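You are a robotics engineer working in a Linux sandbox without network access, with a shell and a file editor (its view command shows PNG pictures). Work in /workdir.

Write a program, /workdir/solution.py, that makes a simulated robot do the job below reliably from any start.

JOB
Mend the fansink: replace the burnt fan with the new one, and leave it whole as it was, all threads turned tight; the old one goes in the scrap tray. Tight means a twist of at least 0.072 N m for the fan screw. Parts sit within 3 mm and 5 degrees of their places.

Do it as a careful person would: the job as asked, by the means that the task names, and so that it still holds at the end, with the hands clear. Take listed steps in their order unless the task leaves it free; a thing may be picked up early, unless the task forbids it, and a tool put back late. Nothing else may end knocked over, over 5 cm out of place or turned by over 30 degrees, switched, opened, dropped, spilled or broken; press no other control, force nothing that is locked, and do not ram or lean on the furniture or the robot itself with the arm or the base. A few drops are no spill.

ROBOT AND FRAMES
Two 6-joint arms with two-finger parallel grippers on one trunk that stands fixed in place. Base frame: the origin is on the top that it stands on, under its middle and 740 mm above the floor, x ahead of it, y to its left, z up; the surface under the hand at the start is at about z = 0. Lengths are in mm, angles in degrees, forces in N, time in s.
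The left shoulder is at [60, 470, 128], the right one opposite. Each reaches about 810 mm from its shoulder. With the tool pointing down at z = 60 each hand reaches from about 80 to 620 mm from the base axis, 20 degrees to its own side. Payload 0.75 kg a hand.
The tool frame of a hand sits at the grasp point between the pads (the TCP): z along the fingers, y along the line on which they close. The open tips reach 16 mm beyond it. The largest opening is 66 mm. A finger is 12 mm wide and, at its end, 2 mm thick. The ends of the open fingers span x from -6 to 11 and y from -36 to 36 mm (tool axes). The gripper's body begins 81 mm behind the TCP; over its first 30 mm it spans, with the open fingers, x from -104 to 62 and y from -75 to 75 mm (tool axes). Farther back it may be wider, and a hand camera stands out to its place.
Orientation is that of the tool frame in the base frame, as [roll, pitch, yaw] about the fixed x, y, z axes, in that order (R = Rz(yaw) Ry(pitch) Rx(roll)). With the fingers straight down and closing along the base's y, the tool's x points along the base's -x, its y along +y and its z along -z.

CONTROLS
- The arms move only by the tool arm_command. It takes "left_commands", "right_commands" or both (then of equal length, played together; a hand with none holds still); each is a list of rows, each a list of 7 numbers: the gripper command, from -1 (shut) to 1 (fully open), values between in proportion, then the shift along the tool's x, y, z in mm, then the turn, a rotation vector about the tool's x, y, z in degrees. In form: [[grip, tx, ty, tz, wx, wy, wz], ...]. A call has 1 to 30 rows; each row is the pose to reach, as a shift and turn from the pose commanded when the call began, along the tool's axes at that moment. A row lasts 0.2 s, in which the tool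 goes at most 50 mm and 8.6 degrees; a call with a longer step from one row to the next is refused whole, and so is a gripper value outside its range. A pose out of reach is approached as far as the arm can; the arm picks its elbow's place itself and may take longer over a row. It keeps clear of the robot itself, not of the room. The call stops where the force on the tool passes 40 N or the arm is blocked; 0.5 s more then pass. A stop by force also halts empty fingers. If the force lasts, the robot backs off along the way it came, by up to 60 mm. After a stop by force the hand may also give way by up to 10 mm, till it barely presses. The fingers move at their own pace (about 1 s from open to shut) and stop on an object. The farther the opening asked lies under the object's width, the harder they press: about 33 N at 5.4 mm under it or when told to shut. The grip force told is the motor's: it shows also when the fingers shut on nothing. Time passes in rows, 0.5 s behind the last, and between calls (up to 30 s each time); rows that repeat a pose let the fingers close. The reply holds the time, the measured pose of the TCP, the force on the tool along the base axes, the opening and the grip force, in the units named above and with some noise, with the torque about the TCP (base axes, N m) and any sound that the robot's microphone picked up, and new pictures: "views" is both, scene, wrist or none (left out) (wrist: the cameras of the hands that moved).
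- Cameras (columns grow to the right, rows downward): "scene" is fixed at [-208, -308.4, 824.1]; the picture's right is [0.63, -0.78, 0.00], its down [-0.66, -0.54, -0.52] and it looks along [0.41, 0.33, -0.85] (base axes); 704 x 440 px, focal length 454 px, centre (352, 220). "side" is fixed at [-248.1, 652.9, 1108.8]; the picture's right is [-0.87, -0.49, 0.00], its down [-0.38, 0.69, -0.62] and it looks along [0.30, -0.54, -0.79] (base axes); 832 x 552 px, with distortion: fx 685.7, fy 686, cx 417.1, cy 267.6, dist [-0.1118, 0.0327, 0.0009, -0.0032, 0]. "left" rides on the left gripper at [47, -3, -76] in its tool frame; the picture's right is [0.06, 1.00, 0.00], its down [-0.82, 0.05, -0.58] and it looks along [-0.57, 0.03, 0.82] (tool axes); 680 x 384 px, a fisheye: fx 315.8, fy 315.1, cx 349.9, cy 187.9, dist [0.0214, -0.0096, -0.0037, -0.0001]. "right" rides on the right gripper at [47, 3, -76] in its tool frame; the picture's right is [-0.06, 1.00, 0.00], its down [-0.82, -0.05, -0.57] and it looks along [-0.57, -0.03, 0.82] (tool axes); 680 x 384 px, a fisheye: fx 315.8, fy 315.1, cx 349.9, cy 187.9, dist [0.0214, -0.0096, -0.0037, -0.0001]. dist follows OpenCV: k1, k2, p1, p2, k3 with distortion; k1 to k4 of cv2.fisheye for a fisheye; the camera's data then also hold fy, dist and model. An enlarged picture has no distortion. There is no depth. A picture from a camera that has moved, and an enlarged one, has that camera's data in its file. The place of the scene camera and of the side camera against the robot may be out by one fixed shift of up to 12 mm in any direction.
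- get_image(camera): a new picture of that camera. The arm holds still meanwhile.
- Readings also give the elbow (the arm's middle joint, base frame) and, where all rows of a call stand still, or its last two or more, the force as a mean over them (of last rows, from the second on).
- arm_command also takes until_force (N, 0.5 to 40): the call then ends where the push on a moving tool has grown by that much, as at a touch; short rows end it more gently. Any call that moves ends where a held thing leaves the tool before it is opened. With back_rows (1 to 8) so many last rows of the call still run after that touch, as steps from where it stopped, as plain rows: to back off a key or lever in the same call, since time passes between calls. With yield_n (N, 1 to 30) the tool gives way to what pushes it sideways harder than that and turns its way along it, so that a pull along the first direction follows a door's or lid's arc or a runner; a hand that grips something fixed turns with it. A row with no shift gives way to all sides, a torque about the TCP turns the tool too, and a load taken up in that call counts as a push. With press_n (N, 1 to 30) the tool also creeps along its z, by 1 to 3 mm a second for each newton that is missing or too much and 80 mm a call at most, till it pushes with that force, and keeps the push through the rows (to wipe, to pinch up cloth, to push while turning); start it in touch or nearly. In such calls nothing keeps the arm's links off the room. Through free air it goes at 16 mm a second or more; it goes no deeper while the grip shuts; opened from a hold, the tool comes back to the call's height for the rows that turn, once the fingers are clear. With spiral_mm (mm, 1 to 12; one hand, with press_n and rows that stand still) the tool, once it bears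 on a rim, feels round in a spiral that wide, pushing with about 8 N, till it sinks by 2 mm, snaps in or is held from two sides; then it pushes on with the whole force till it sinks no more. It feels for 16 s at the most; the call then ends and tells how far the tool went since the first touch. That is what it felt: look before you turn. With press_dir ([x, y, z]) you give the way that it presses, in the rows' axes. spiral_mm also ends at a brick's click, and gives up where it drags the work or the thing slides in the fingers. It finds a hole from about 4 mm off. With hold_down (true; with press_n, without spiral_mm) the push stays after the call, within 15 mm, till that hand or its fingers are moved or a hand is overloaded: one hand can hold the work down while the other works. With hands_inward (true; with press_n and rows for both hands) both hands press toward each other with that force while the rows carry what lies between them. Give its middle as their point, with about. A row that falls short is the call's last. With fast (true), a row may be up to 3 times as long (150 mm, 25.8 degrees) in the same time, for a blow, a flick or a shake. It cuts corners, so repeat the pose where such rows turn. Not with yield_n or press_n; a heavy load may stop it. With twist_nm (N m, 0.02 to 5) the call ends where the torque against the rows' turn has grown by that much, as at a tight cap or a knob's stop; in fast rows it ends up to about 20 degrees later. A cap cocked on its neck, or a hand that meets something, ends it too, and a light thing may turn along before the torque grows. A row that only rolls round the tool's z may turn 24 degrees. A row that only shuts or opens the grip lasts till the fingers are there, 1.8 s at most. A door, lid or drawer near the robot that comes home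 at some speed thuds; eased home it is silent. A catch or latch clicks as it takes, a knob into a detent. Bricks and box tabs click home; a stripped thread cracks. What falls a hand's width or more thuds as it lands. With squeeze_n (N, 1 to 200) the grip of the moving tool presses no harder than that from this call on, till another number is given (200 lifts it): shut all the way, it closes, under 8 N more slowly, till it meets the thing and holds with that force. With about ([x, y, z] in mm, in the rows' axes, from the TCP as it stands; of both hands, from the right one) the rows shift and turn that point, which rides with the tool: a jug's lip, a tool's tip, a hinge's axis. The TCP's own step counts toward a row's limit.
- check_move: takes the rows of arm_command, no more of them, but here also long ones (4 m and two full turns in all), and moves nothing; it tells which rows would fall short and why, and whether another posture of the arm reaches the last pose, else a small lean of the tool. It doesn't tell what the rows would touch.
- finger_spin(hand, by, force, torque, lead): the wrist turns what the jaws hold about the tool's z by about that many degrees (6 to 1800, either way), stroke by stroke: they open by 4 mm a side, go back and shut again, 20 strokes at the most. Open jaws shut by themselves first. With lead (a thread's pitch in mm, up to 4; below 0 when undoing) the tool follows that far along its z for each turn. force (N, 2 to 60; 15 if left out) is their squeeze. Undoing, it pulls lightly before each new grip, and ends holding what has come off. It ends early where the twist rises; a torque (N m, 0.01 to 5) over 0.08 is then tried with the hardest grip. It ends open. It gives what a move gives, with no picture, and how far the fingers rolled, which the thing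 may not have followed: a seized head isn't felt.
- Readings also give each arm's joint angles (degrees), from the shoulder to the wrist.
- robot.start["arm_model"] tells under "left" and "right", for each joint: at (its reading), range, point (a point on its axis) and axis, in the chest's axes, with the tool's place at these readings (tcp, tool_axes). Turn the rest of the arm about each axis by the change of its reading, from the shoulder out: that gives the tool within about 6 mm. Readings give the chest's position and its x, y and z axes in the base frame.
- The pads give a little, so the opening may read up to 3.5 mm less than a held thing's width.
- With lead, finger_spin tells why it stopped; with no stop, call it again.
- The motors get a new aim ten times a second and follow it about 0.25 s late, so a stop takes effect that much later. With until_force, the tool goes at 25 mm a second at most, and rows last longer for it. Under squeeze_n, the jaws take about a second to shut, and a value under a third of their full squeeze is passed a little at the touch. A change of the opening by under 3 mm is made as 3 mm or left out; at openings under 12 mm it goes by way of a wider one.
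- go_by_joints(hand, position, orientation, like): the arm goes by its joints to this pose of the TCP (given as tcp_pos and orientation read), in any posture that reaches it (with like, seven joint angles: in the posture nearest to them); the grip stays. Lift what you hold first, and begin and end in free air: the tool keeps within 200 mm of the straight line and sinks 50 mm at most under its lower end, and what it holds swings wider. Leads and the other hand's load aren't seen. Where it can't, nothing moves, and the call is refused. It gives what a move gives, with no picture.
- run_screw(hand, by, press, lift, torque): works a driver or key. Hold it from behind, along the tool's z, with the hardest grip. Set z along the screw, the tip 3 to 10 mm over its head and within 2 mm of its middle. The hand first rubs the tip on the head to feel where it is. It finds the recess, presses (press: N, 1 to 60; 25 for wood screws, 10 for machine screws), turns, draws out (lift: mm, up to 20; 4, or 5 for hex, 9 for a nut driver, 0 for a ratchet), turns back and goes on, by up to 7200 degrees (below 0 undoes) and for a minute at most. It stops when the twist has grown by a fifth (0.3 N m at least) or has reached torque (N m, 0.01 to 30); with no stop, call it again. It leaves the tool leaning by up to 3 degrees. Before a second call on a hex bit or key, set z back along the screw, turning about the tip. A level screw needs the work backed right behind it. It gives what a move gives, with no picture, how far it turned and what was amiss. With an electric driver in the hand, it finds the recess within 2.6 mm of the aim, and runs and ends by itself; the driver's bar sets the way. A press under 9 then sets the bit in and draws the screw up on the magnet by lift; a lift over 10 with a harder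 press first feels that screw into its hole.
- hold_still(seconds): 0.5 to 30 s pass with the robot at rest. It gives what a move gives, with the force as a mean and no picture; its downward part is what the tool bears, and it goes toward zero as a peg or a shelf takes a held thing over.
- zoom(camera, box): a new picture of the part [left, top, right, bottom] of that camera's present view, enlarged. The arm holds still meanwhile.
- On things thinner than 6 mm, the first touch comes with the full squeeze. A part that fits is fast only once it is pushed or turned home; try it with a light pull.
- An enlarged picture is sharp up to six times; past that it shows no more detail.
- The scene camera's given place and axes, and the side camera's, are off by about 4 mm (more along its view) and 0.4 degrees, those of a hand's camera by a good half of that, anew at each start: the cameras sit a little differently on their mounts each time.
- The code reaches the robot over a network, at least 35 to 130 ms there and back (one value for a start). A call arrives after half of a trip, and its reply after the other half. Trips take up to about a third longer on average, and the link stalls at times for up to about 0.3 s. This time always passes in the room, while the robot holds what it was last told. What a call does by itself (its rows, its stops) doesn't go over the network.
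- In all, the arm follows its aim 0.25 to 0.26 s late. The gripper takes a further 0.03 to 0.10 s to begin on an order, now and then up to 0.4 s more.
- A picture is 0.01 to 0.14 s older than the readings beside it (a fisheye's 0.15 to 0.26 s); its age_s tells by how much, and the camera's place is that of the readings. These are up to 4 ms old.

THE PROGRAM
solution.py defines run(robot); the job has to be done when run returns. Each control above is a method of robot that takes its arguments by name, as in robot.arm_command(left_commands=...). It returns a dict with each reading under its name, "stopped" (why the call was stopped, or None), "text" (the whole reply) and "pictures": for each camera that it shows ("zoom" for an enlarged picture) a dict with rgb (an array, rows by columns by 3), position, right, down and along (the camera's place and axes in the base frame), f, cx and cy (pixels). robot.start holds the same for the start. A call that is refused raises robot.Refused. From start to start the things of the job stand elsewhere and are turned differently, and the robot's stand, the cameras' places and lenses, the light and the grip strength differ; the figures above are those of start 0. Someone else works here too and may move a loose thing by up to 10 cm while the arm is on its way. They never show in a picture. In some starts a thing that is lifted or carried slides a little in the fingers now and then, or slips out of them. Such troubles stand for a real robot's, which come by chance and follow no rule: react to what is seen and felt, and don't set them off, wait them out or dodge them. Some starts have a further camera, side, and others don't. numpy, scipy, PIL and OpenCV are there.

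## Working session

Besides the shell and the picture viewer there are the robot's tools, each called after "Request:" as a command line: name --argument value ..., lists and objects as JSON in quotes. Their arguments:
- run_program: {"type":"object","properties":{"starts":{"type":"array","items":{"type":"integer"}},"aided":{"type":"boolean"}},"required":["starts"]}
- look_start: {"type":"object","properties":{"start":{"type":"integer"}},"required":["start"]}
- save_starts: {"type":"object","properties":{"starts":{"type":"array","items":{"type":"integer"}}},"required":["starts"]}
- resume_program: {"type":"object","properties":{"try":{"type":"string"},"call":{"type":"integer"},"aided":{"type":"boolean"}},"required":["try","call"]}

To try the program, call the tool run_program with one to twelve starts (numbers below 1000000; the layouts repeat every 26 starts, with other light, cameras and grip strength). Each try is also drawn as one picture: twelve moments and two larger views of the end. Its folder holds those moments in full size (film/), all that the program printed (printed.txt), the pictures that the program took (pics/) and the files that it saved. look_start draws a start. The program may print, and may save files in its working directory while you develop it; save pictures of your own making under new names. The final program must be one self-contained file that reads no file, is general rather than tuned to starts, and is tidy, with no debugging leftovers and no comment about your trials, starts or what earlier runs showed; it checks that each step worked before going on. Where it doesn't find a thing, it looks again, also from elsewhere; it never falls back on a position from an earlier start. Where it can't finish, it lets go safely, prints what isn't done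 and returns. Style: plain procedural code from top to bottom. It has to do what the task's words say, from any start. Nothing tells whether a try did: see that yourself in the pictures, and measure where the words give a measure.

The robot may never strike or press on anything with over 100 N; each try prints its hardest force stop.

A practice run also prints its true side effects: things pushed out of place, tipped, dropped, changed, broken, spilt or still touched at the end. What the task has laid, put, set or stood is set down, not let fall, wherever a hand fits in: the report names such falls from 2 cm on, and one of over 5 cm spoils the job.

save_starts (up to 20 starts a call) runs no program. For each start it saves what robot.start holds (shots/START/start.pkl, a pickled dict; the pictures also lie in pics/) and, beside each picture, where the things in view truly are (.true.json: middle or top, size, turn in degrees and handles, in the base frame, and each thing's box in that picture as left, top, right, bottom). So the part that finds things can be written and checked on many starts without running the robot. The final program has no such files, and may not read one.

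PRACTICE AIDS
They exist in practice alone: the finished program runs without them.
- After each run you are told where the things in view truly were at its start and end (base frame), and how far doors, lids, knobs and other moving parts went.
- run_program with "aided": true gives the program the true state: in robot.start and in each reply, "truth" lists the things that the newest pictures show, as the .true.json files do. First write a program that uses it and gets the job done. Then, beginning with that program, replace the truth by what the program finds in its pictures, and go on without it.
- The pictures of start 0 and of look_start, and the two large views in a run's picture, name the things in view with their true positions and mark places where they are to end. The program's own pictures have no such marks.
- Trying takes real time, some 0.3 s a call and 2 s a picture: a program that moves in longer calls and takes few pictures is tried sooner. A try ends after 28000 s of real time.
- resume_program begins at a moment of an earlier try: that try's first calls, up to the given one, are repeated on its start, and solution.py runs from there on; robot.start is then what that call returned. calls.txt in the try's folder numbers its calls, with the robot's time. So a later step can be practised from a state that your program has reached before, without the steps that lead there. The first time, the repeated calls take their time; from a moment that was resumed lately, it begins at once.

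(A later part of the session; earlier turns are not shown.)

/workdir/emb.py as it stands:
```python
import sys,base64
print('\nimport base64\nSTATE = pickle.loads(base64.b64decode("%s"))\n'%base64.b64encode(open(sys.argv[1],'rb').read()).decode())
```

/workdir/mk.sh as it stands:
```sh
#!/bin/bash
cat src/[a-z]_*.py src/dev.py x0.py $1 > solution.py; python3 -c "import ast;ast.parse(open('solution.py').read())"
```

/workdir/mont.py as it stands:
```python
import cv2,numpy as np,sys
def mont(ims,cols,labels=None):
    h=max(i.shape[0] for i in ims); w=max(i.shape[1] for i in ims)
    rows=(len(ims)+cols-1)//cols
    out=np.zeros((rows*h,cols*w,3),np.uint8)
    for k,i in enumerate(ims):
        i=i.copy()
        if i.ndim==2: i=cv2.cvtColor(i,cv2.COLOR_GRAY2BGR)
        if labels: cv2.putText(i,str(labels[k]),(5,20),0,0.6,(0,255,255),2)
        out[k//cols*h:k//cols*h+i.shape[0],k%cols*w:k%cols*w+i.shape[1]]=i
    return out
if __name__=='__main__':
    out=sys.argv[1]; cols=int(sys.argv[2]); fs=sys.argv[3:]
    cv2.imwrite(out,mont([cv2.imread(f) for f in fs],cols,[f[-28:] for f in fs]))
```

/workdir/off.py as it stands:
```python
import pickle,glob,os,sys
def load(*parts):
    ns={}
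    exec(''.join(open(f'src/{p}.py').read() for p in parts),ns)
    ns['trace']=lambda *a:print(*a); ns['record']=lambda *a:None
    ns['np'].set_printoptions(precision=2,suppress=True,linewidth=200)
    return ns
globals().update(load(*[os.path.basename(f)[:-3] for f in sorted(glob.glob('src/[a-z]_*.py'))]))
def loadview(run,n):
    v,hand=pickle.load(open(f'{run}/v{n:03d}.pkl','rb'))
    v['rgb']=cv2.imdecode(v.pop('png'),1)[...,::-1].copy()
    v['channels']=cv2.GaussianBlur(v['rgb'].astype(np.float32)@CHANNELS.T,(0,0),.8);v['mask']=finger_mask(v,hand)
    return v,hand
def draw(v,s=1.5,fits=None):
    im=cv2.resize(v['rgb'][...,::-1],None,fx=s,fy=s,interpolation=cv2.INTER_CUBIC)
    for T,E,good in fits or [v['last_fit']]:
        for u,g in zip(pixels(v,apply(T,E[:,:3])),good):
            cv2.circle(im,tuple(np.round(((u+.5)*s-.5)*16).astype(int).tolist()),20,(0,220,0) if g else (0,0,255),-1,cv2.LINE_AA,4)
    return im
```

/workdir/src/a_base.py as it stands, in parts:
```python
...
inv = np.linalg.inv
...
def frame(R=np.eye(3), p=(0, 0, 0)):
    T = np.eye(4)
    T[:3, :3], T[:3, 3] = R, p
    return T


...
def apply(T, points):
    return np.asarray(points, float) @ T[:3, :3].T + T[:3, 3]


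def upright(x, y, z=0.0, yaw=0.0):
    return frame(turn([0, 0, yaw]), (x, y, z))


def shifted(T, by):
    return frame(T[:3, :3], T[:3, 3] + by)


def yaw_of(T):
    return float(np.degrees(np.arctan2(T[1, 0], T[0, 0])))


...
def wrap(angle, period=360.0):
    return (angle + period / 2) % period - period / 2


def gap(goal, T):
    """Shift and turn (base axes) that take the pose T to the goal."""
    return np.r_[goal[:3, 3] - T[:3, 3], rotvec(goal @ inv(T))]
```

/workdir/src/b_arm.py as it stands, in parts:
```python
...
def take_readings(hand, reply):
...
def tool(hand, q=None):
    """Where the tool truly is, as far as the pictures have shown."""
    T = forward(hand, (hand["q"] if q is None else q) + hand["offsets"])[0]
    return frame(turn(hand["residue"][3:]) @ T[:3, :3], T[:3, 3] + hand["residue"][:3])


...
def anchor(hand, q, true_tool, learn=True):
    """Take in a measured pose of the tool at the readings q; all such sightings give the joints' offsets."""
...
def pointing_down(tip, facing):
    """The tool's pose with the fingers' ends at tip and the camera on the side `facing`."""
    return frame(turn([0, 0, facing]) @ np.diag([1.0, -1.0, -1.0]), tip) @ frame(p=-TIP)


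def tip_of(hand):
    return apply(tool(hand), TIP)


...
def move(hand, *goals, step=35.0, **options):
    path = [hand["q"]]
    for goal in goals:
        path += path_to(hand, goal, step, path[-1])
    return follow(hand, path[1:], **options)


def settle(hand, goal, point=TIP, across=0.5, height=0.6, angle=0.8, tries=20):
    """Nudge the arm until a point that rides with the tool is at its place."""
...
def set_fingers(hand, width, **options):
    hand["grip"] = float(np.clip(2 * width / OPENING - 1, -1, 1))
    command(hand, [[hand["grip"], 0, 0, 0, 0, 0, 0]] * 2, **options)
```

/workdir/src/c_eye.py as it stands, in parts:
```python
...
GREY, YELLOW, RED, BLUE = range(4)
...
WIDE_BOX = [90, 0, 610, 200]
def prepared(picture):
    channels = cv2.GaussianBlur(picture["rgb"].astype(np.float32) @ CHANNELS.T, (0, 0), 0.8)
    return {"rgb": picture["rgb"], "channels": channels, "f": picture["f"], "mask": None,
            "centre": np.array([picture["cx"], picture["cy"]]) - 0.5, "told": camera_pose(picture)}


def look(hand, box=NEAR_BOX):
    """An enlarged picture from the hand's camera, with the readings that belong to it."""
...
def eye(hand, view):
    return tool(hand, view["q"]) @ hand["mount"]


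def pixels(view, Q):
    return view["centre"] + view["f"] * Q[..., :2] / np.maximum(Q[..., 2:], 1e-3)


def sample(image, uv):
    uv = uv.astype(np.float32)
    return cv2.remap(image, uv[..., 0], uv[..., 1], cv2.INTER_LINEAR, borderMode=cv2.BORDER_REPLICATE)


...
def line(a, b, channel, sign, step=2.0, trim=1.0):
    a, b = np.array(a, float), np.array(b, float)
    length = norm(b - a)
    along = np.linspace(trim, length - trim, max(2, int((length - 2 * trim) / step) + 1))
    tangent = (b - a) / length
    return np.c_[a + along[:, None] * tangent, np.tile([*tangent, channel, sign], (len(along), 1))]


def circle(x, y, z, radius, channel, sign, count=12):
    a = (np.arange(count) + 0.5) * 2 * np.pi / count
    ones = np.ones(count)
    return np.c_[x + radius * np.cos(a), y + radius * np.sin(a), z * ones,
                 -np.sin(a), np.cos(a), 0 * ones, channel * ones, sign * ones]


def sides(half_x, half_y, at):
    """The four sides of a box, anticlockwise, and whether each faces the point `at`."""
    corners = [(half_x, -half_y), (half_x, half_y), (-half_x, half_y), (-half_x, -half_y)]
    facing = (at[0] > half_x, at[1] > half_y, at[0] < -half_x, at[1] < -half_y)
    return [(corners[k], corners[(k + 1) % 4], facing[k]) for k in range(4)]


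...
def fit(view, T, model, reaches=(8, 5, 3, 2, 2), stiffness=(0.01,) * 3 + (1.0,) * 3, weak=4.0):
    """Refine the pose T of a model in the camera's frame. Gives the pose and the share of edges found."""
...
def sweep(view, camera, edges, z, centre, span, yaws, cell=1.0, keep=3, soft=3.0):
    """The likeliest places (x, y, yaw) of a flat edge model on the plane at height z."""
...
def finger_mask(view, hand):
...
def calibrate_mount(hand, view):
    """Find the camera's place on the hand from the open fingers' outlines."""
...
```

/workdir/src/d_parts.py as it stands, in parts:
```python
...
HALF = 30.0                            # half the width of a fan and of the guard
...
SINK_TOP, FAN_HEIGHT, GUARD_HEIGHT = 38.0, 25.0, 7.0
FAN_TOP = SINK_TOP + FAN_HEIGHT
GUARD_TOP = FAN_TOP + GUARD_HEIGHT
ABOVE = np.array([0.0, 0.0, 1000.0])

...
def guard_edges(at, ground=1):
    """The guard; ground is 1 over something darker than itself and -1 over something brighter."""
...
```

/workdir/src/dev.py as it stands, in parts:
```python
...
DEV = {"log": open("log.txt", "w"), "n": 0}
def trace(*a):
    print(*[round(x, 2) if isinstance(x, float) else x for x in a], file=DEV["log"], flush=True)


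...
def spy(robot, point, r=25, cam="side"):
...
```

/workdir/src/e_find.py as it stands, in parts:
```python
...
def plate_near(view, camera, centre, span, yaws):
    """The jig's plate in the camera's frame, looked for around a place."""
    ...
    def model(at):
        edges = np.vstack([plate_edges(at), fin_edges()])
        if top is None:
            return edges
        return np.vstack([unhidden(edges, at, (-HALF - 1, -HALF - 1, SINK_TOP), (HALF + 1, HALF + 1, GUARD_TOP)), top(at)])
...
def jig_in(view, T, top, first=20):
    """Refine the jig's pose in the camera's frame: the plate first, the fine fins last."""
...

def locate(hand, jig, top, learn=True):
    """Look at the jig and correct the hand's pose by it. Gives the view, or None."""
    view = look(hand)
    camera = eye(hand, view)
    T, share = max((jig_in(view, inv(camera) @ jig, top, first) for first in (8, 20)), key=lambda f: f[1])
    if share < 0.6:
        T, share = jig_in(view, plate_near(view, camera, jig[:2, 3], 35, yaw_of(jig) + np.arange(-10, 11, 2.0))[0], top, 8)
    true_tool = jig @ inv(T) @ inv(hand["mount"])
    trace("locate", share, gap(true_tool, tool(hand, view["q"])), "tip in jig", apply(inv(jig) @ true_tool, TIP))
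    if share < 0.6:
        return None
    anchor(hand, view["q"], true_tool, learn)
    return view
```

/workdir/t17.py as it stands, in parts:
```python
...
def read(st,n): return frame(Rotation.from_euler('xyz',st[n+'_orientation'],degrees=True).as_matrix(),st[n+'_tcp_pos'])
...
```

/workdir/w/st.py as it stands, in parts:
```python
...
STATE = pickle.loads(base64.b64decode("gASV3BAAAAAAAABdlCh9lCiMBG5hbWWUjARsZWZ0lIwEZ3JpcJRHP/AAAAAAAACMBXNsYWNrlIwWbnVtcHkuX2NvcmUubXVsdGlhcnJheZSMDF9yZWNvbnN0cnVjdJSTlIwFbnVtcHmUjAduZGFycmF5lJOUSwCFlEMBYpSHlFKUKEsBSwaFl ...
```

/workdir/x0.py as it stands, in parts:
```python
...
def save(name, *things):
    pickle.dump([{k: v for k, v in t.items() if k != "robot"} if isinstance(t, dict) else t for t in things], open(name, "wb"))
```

View /workdir/w/a.png

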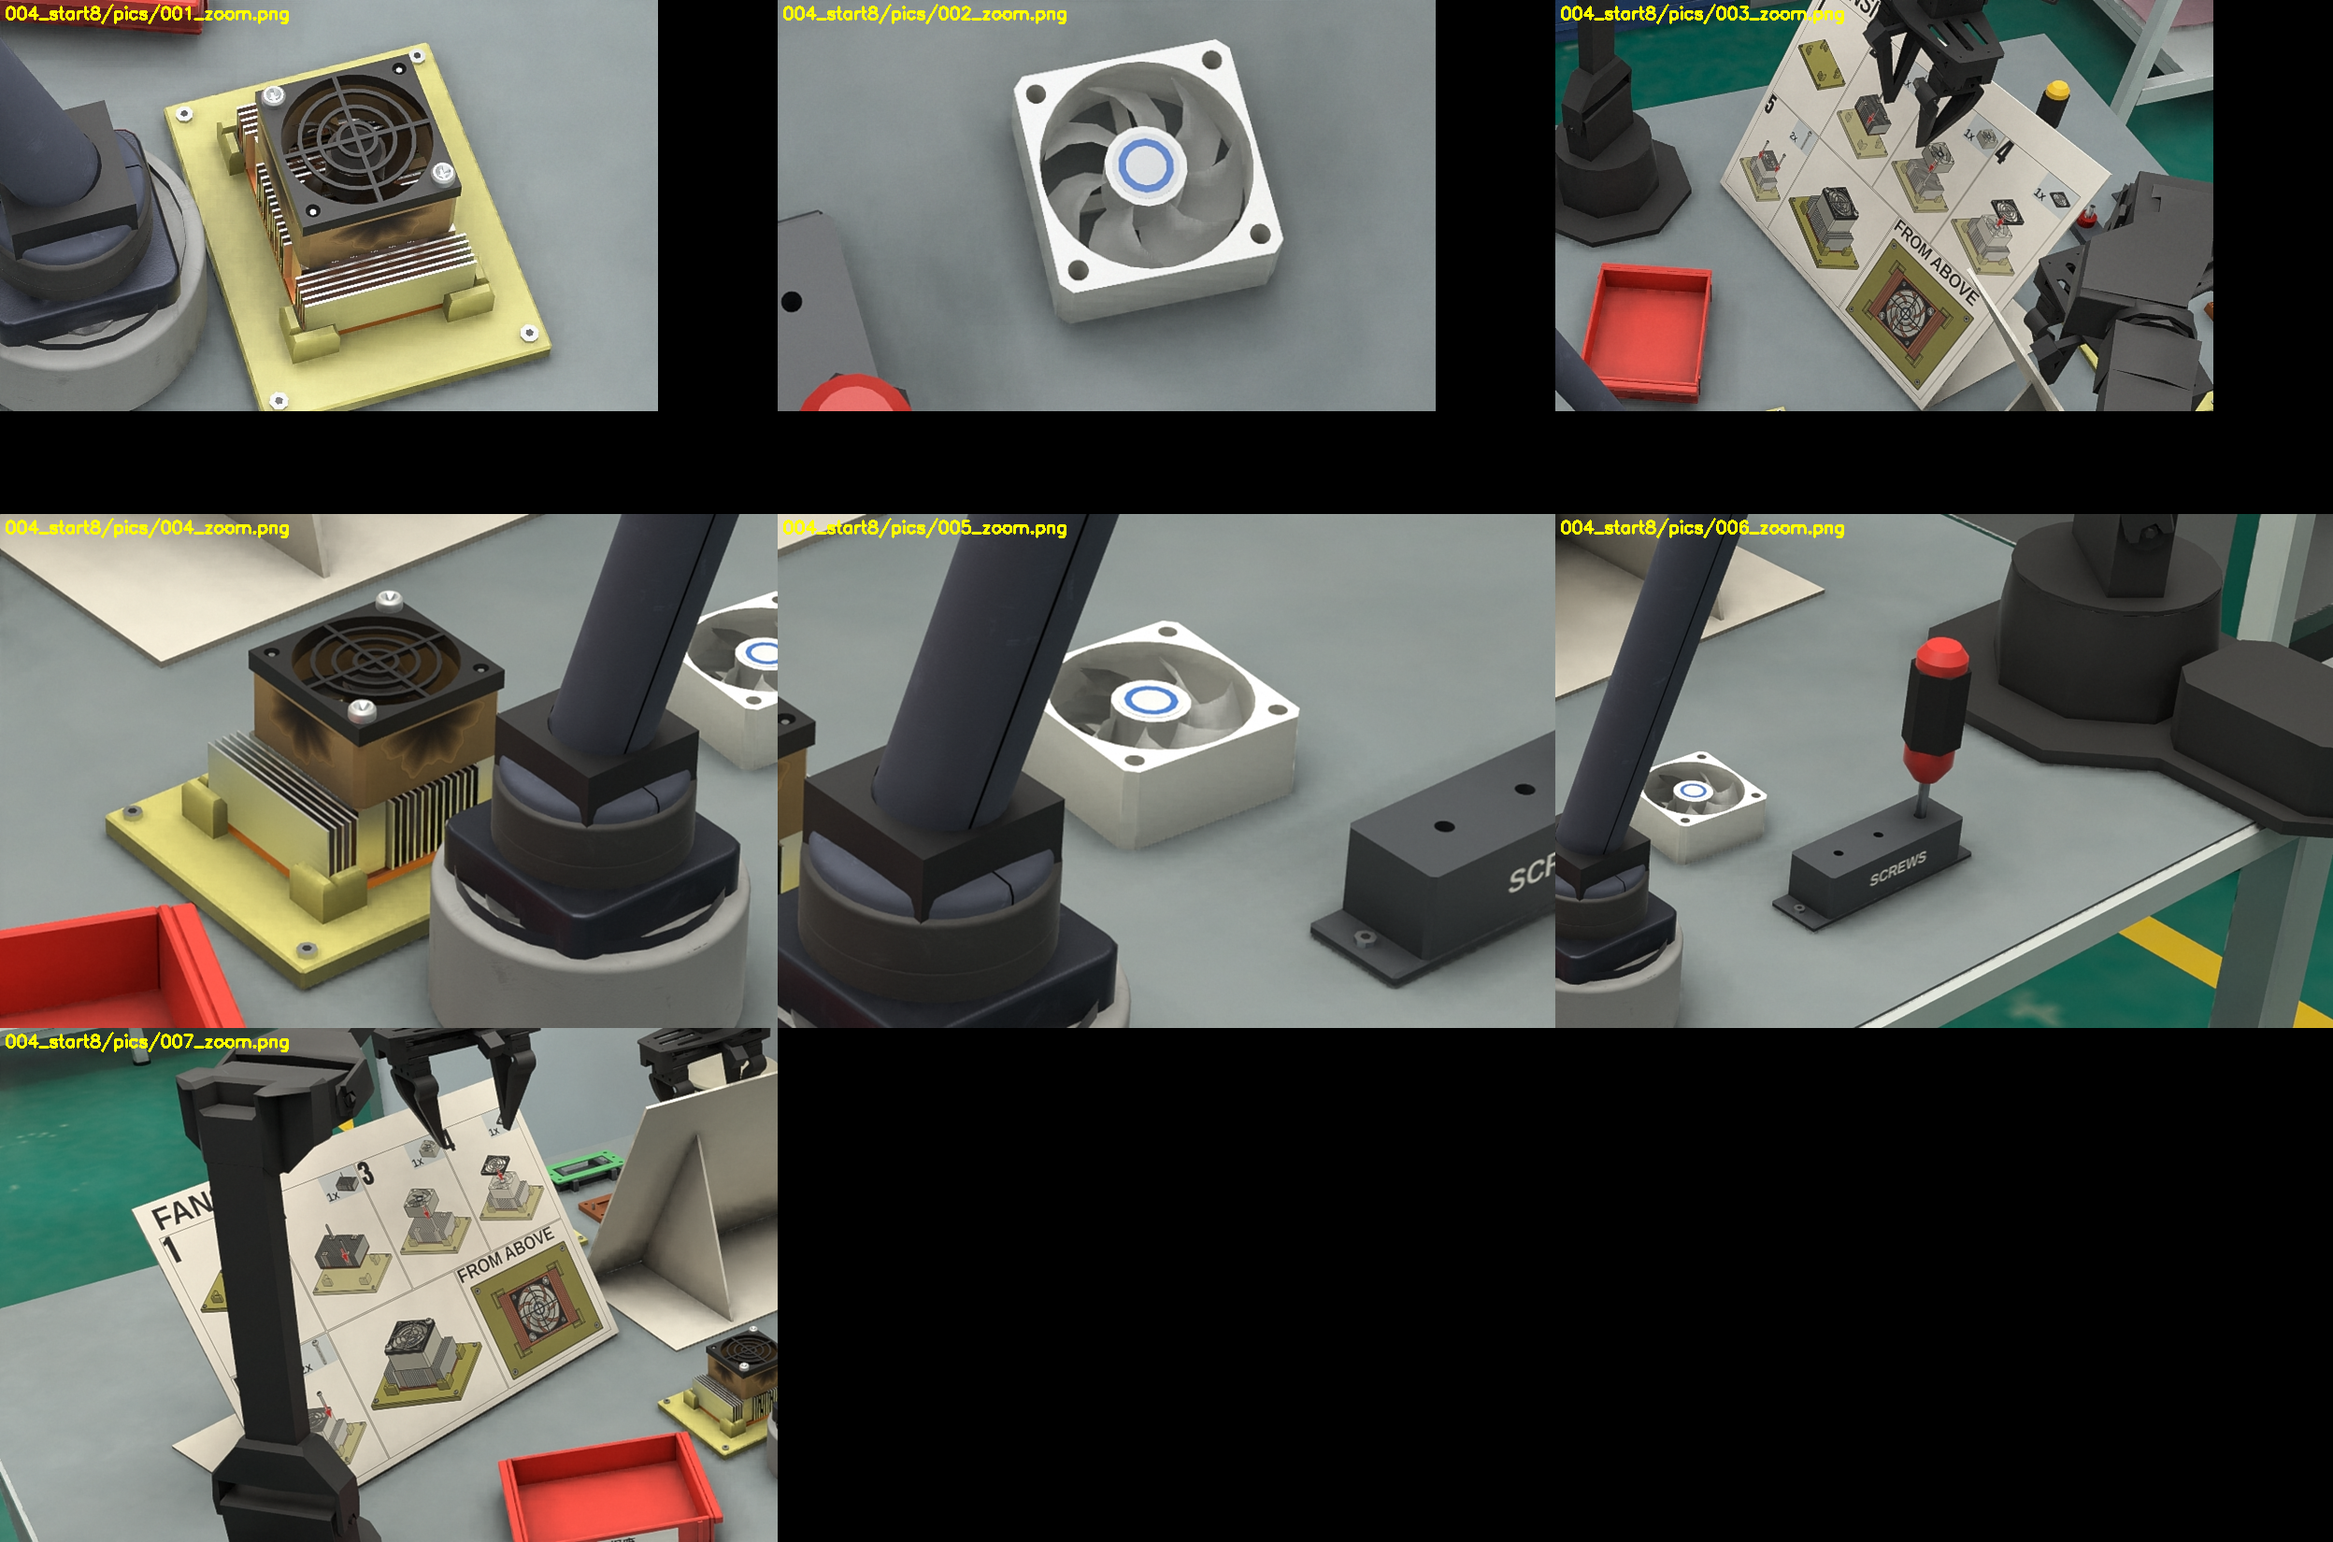

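```bash
cd /workdir; cat > t19.py <<'E'
from off import *
import mont
L=pickle.load(open('runs/007_start8/e2.pkl','rb'))
H,R,jig=pickle.load(open('runs/016_start8/state.pkl','rb'))
def old(k,h):
    v=prepared(L[k]['pic']);st=dict(L[k]['state']);take_readings(h,st);v['q']=h['q'];v['mask']=finger_mask(v,h);return v
calibrate_mount(H,old(35,H))
jig=upright(110,0)
for k in (35,36,37):
    v=old(k,H);cam=eye(H,v);T,s=jig_in(v,plate_near(v,cam,(110,0),35,np.arange(-10,11,2.))[0],guard_on_top,8);anchor(H,v['q'],jig@inv(T)@inv(H['mount']));print(s,H['offsets'])
ims=[]
for k in (38,1):
  v=old(k,H);cam=eye(H,v)
  for z in (35,4):
    g=np.arange(-100,100.01,.25);X,Y=np.meshgrid(g,g,indexing='ij')
    im=sample(v['rgb'][...,::-1].copy(),pixels(v,apply(inv(cam)@upright(48,204,0,-112),np.dstack([X,Y,z+0*X]))))
    for a,b in ((74,59),(77,62),(88,65)): cv2.rectangle(im,(400-4*b,400-4*a),(400+4*b,400+4*a),(255,255,0),1)
    ims.append(im)
cv2.imwrite('w/a.png',mont.mont(ims,2))
E
python3 t19.py
```

```text
mount left 0.8699186991869918 [ 43.98  -2.78 -76.04] [-2.94  0.1  -0.59 -0.03  0.05 -0.  ]
0.8558225508317929 [-1.03 -0.14 -0.04  1.93  0.15  1.22]
0.9095744680851063 [-0.92 -0.15 -0.01  1.83  0.06  1.36]
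0.8352713178294574 [-0.97 -0.14 -0.04  1.85  0.01  1.3 ]
```

View /workdir/w/a.png

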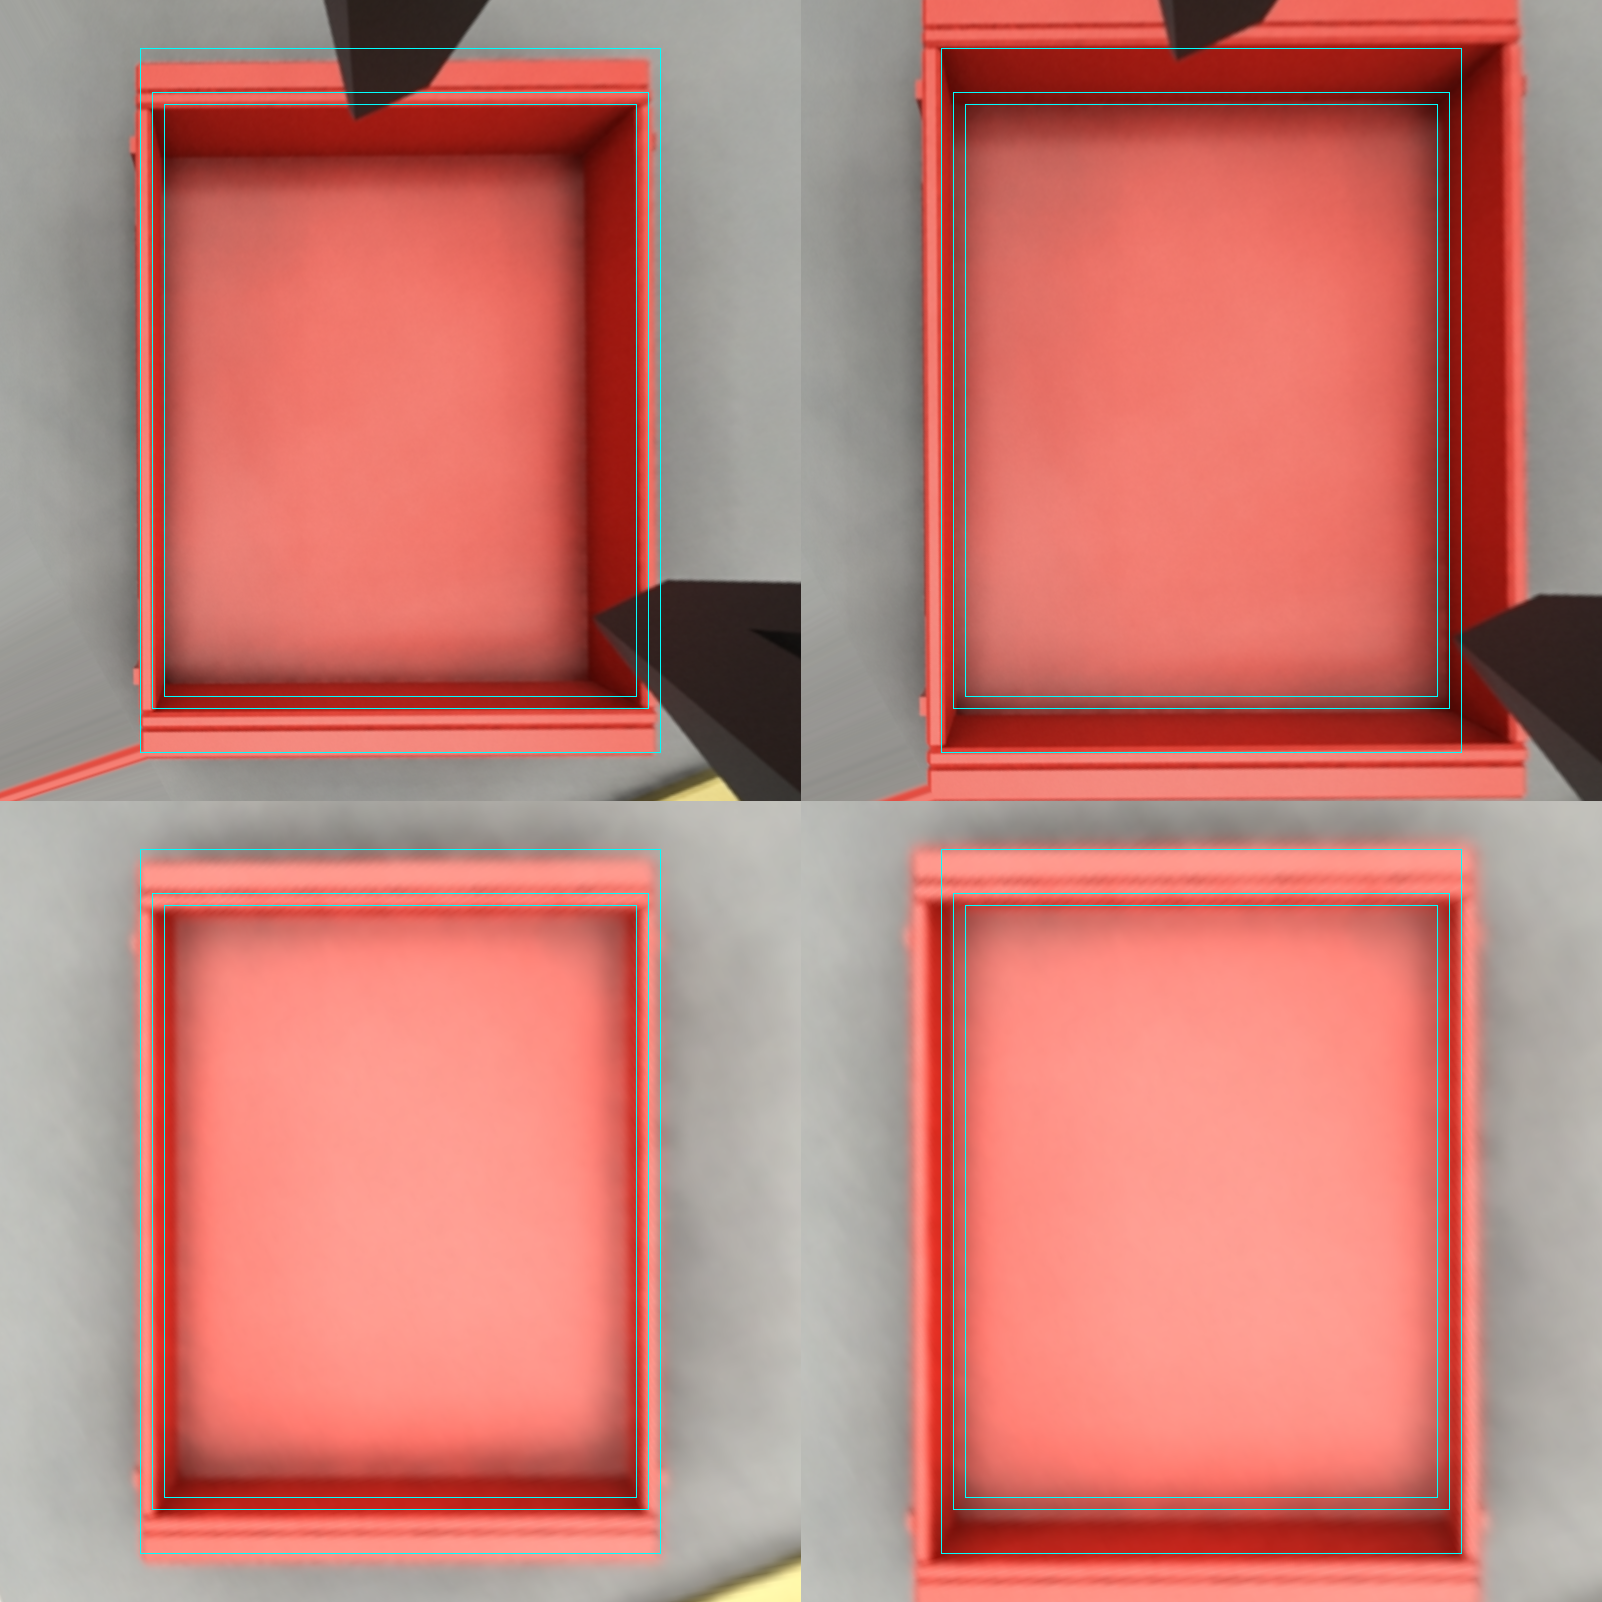

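```bash
cd /workdir; cat >> src/d_parts.py <<'E'


def fan_edges(at):
    top = FAN_HEIGHT
    edges = [line((*a, top), (*b, top), GREY, 1, 2.5, 4) for a, b, _ in sides(HALF, HALF, at)]
    edges += [circle(x, y, top, 2.6, GREY, -1, 8) for x, y in CORNERS]
    return np.vstack(edges + [circle(0, 0, top, 28.05, GREY, -1, 40), circle(0, 0, 23.3, 7.15, BLUE, 1, 16),
                              circle(0, 0, 23.3, 5.4, BLUE, -1, 12)])


def tray_edges(at):
    edges = []
    for k, (a, b, facing) in enumerate(sides(88.0, 64.3, at)):
        if not facing:
            edges.append(line((*a, 35 if k % 2 else 32.5), (*b, 35 if k % 2 else 32.5), RED, 1, 4, 4))
    return np.vstack(edges + [line((*a, TRAY_RIM), (*b, TRAY_RIM), GREY, -1, 4, 4)
                              for a, b, facing in sides(75.5, 60.7, at) if not facing])
E
sed -i 's/^ABOVE = np.array(\[0.0, 0.0, 1000.0\])/TRAY_FLOOR, TRAY_RIM = 4.0, 35.0\nCORNERS = HOLE * np.array([(1, -1), (-1, 1), (1, 1), (-1, -1)])\nABOVE = np.array([0.0, 0.0, 1000.0])/' src/d_parts.py
cat >> src/e_find.py <<'E'


# ---------------------------------------------------------------- finding loose parts

LYING = (0.01,) * 3 + (300.0, 300.0, 1.0)
HANGING = (0.01,) * 3 + (3.0, 3.0, 1.0)


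def part_in(view, camera, model, guess, reaches=(10, 6, 4, 3, 2), stiffness=LYING):
    T, share = fit(view, inv(camera) @ guess, model, reaches, stiffness)
    return camera @ T, share


def part_near(view, camera, model, z, centre, span, period=90):
    """A part that lies flat with its underside at z: its pose and the share of its edges found."""
    edges, far = model(ABOVE), camera[2, 3] - z > 260
    places = sweep(view, camera, edges, z + edges[:, 2].max(), centre, span, np.arange(0, period, 4.0), 1.5 if span > 60 else 1.0)
    return max((part_in(view, camera, model, upright(x, y, z, yaw), (4, 3, 2, 2) if far else (10, 6, 4, 3, 2))
                for x, y, yaw in places), key=lambda f: f[1])


def hide_box(view, T, low, high):
    """Leave out of a view what a box, at the pose T in the camera's frame, covers."""
    corners = np.array(np.meshgrid(*zip(low, high))).reshape(3, -1).T
    hull = cv2.convexHull(np.round(pixels(view, apply(T, corners))).astype(np.int32))
    return dict(view, mask=cv2.fillConvexPoly(view["mask"].copy(), hull, 1))
E
python3 - <<'E'
s=open('/workdir/src/e_find.py').read()
s=s.replace('''def locate(hand, jig, top, learn=True):
    """Look at the jig and correct the hand's pose by it. Gives the view, or None."""
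    view = look(hand)
''','''def locate(hand, jig, top, learn=True, view=None):
    """Look at the jig and correct the hand's pose by it. Gives the view, or None."""
    view = view or look(hand)
''')
open('/workdir/src/e_find.py','w').write(s)
E
cat > x4.py <<'E'

DEV["watch"] = ("fan screw", "finger guard", "burnt fan", "new fan", "server heat sink")
def tell(hand, tag):
    r = hand["robot"].hold_still(seconds=0.5); take_readings(hand, r)
    trace(tag, "t", r["time"], "tip", tip_of(hand), "w", hand["width"], "F", hand["force"], [(t["name"][-6:], t["centre"], t["yaw"], t["tilt"]) for t in r.get("truth", []) if t["name"] in DEV["watch"] and "centre" in t])

def grasp_pose(part, height, facing):
    facing = facing + wrap(yaw_of(part) - facing, 90)
    return pointing_down(apply(part, (0, 0, height)), facing) @ frame(p=(-2, 0, 0))

def in_hand(hand, model, held):
    v = look(hand)
    T, share = fit(v, inv(hand["mount"]) @ held, model, (10, 6, 4, 3, 2), HANGING)
    new = hand["mount"] @ T
    trace("in hand", share, gap(new, held))
    return new, v

def go(hand, goal, **kw):
    s = move(hand, goal, **kw)
    if s: trace("STOPPED", s)

def run(robot):
    L, R, jig = STATE
    L["robot"] = R["robot"] = robot
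    v = look(L, WIDE_BOX); calibrate_mount(L, v); cam = eye(L, v)
    tray, share = part_near(v, cam, tray_edges, 0, (80, 220), 150, 180); trace("tray", share, tray[:3, 3], yaw_of(tray))
    survey = v
    move(L, pointing_down(apply(jig, (10, 40, 200)), 180), pointing_down(apply(jig, (10, 30, 125)), 180))
    v = look(L); calibrate_mount(L, v); locate(L, jig, guard_on_top, view=v)
    stack = jig @ upright(0, 0, FAN_TOP)
    go(L, grasp_pose(stack, 18, 180)); v = locate(L, jig, guard_on_top); calibrate_mount(L, v)
    tray, share = part_near(survey, eye(L, survey), tray_edges, 0, (80, 220), 150, 180); trace("tray", share, tray[:3, 3], yaw_of(tray))
    stack, share = part_in(v, eye(L, v), guard_edges, stack, (4, 3, 2)); trace("guard", share, (inv(jig) @ stack)[:3, 3])
    settle(L, grasp_pose(stack, 12, 180), across=0.7, height=2)
    g = grasp_pose(stack, -12, 180); go(L, g, step=6); settle(L, g, across=0.7, height=1.5)
    tell(L, "around"); set_fingers(L, 0); tell(L, "shut")
    held, v = in_hand(L, guard_edges, inv(tool(L)) @ stack)
    start = tool(L)
    go(L, shifted(start, (0, 0, 8)), step=3); tell(L, "lift 8"); held, v = in_hand(L, guard_edges, held)
    go(L, shifted(start, (0, 0, 44)), step=4); tell(L, "lift 44"); held, v = in_hand(L, guard_edges, held)
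    spy(robot, apply(jig, (0, 0, 70)), 70, cam="scene")
    over = upright(*tray[:2, 3], 25 + 55, yaw_of(stack)) @ inv(held)
    go(L, shifted(over, (0, 0, 27)), step=25); held, v = in_hand(L, guard_edges, held)
    go(L, shifted(over, (0, 0, -30)), step=10); look(L)
    go(L, shifted(over, (0, 0, -53)), step=4); tell(L, "down")
    stack = tool(L) @ held
    set_fingers(L, 66); tell(L, "open")
    go(L, shifted(tool(L), (0, 0, 50)), step=8); look(L); tell(L, "clear")
    save("state1.pkl", L, R, jig, stack)

    v = look(R, WIDE_BOX); set_fingers(R, 66)
    fan, share = part_near(v, eye(R, v), fan_edges, 0, (110, -220), 200); trace("fan", share, fan[:3, 3], yaw_of(fan))
    go(R, pointing_down(apply(jig, (0, 0, 160)), 180)); go(R, pointing_down(apply(jig, (0, 0, 85)), 180)); locate(R, jig, None)
    go(R, grasp_pose(fan, 110, 180))
    for h in (70, 38):
        go(R, grasp_pose(fan, h, 180)); v = look(R)
        fan, share = part_near(v, eye(R, v), fan_edges, 0, fan[:2, 3], 30); trace("fan", share, fan[:3, 3], yaw_of(fan))
    settle(R, grasp_pose(fan, 32, 180), across=0.7, height=2)
    g = grasp_pose(fan, 12, 180); go(R, g, step=6); settle(R, g, across=0.7, height=1.5)
    set_fingers(R, 0); tell(R, "shut")
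    held = inv(tool(R)) @ fan
    go(R, shifted(tool(R), (0, 0, 85)), step=12); held, v = in_hand(R, fan_edges, held)
    place = jig @ upright(0, 0, SINK_TOP, 90 * round(wrap(yaw_of(fan) - yaw_of(jig)) / 90))
    go(R, shifted(place, (0, 0, 42)) @ inv(held), step=25)
    for h in (38, 33):
        held, v = in_hand(R, fan_edges, held)
        locate(R, jig, None, view=hide_box(v, inv(R["mount"]) @ held, (-32, -32, -1), (32, 32, 26)))
        settle(R, shifted(place, (0, 0, h)) @ inv(held), held[:3, 3])
    go(R, shifted(place, (0, 0, 22)) @ inv(held), step=2); tell(R, "on pins"); held, v = in_hand(R, fan_edges, held)
    go(R, shifted(place, (0, 0, -1)) @ inv(held), step=3); tell(R, "home"); trace((inv(jig) @ tool(R) @ held)[:3, 3])
    set_fingers(R, 66); go(R, shifted(tool(R), (0, 0, 45)), step=8); look(R); tell(R, "clear")
    go(R, pointing_down((120, -260, 220), 180))
    save("state2.pkl", L, R, jig, stack)

    v = look(L)
    stack, share = part_near(v, eye(L, v), guard_edges, 29, stack[:2, 3], 30); trace("guard", share, stack[:3, 3], yaw_of(stack))
    g = grasp_pose(stack, 13, 180); go(L, g); settle(L, g, across=0.7, height=2); v = look(L)
    stack, share = part_in(v, eye(L, v), guard_edges, stack); trace("guard", share, stack[:3, 3], yaw_of(stack))
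    g = grasp_pose(stack, 2, 180); go(L, g, step=4); settle(L, g, across=0.7, height=0.6)
    set_fingers(L, 0); tell(L, "shut"); held, v = in_hand(L, guard_edges, inv(tool(L)) @ stack)
    start = tool(L)
    go(L, shifted(start, (0, 0, 40)), step=4); tell(L, "lift 40"); held, v = in_hand(L, guard_edges, held)
    place = jig @ upright(0, 0, FAN_TOP, 90 * round(wrap(yaw_of(stack) - yaw_of(jig)) / 90))
    go(L, shifted(start, (0, 0, 80)), step=12)
    go(L, shifted(place, (0, 0, 45)) @ inv(held), step=25)
    white = lambda at: guard_edges(at, -1)
    for h in (38, 35):
        held, v = in_hand(L, white, held)
        locate(L, jig, None, view=hide_box(hide_box(v, inv(L["mount"]) @ held, (-32, -32, -1), (32, 32, 11)), inv(eye(L, v)) @ jig, (-31, -31, 38), (31, 31, 63)))
        settle(L, shifted(place, (0, 0, h)) @ inv(held), held[:3, 3], across=0.35)
    spy(robot, apply(jig, (0, 0, 70)), 60, cam="side")
    go(L, shifted(place, (0, 0, 26)) @ inv(held), step=2); tell(L, "screws in"); look(L)
    go(L, shifted(place, (0, 0, 9)) @ inv(held), step=3); tell(L, "over pins"); look(L)
    go(L, shifted(place, (0, 0, 0)) @ inv(held), step=2); tell(L, "home"); trace((inv(jig) @ tool(L) @ held)[:3, 3])
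    set_fingers(L, 66); go(L, shifted(tool(L), (0, 0, 35)), step=8); look(L); tell(L, "clear")
    go(L, pointing_down((120, 250, 220), 180))
    save("state3.pkl", L, R, jig, stack)
E
python3 emb.py runs/016_start8/state.pkl > w/st.py; ./mk.sh "w/st.py w/cams.py x4.py"; tail -2 runs/016_start8/calls.txt
cat > t20.py <<'E'
from off import *
import time
L=pickle.load(open('runs/007_start8/e2.pkl','rb'))
H,R,jig=pickle.load(open('runs/016_start8/state.pkl','rb'))
def old(k,h):
    v=prepared(L[k]['pic']);st=dict(L[k]['state']);take_readings(h,st);v['q']=h['q'];v['mask']=finger_mask(v,h);return v
for k,h,m,c,sp,p in ((1,H,tray_edges,(80,220),150,180),(38,H,tray_edges,(80,220),100,180),(0,R,fan_edges,(110,-220),200,90),(26,R,fan_edges,(70,-160),30,90),(27,R,fan_edges,(70,-160),30,90),(29,R,fan_edges,(70,-160),130,90)):
    t=time.time();v=old(k,h);T,s=part_near(v,eye(h,v),m,0,c,sp,p);print(k,s,T[:3,3],yaw_of(T),time.time()-t)
E
python3 t20.py
```

```text
218 268.3 s zoom
219 270.8 s arm_command
1 0.9892086330935251 [ 56.53 206.8   -1.  ] 66.53644011299153 0.9072518348693848
38 0.669260700389105 [ 52.26 201.76   0.77] 65.16649227732476 0.6355175971984863
0 0.9130434782608695 [  57.17 -163.33    2.71] 81.2551362766065 0.8922774791717529
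26 1.0 [  69.39 -160.99   -0.6 ] 80.9672652510399 0.17244458198547363
27 0.9619565217391305 [  69.77 -161.9    -1.17] 80.92591665068774 0.16498589515686035
29 1.0 [  69.25 -161.64   -1.47] 80.88958086050579 0.33542609214782715
```

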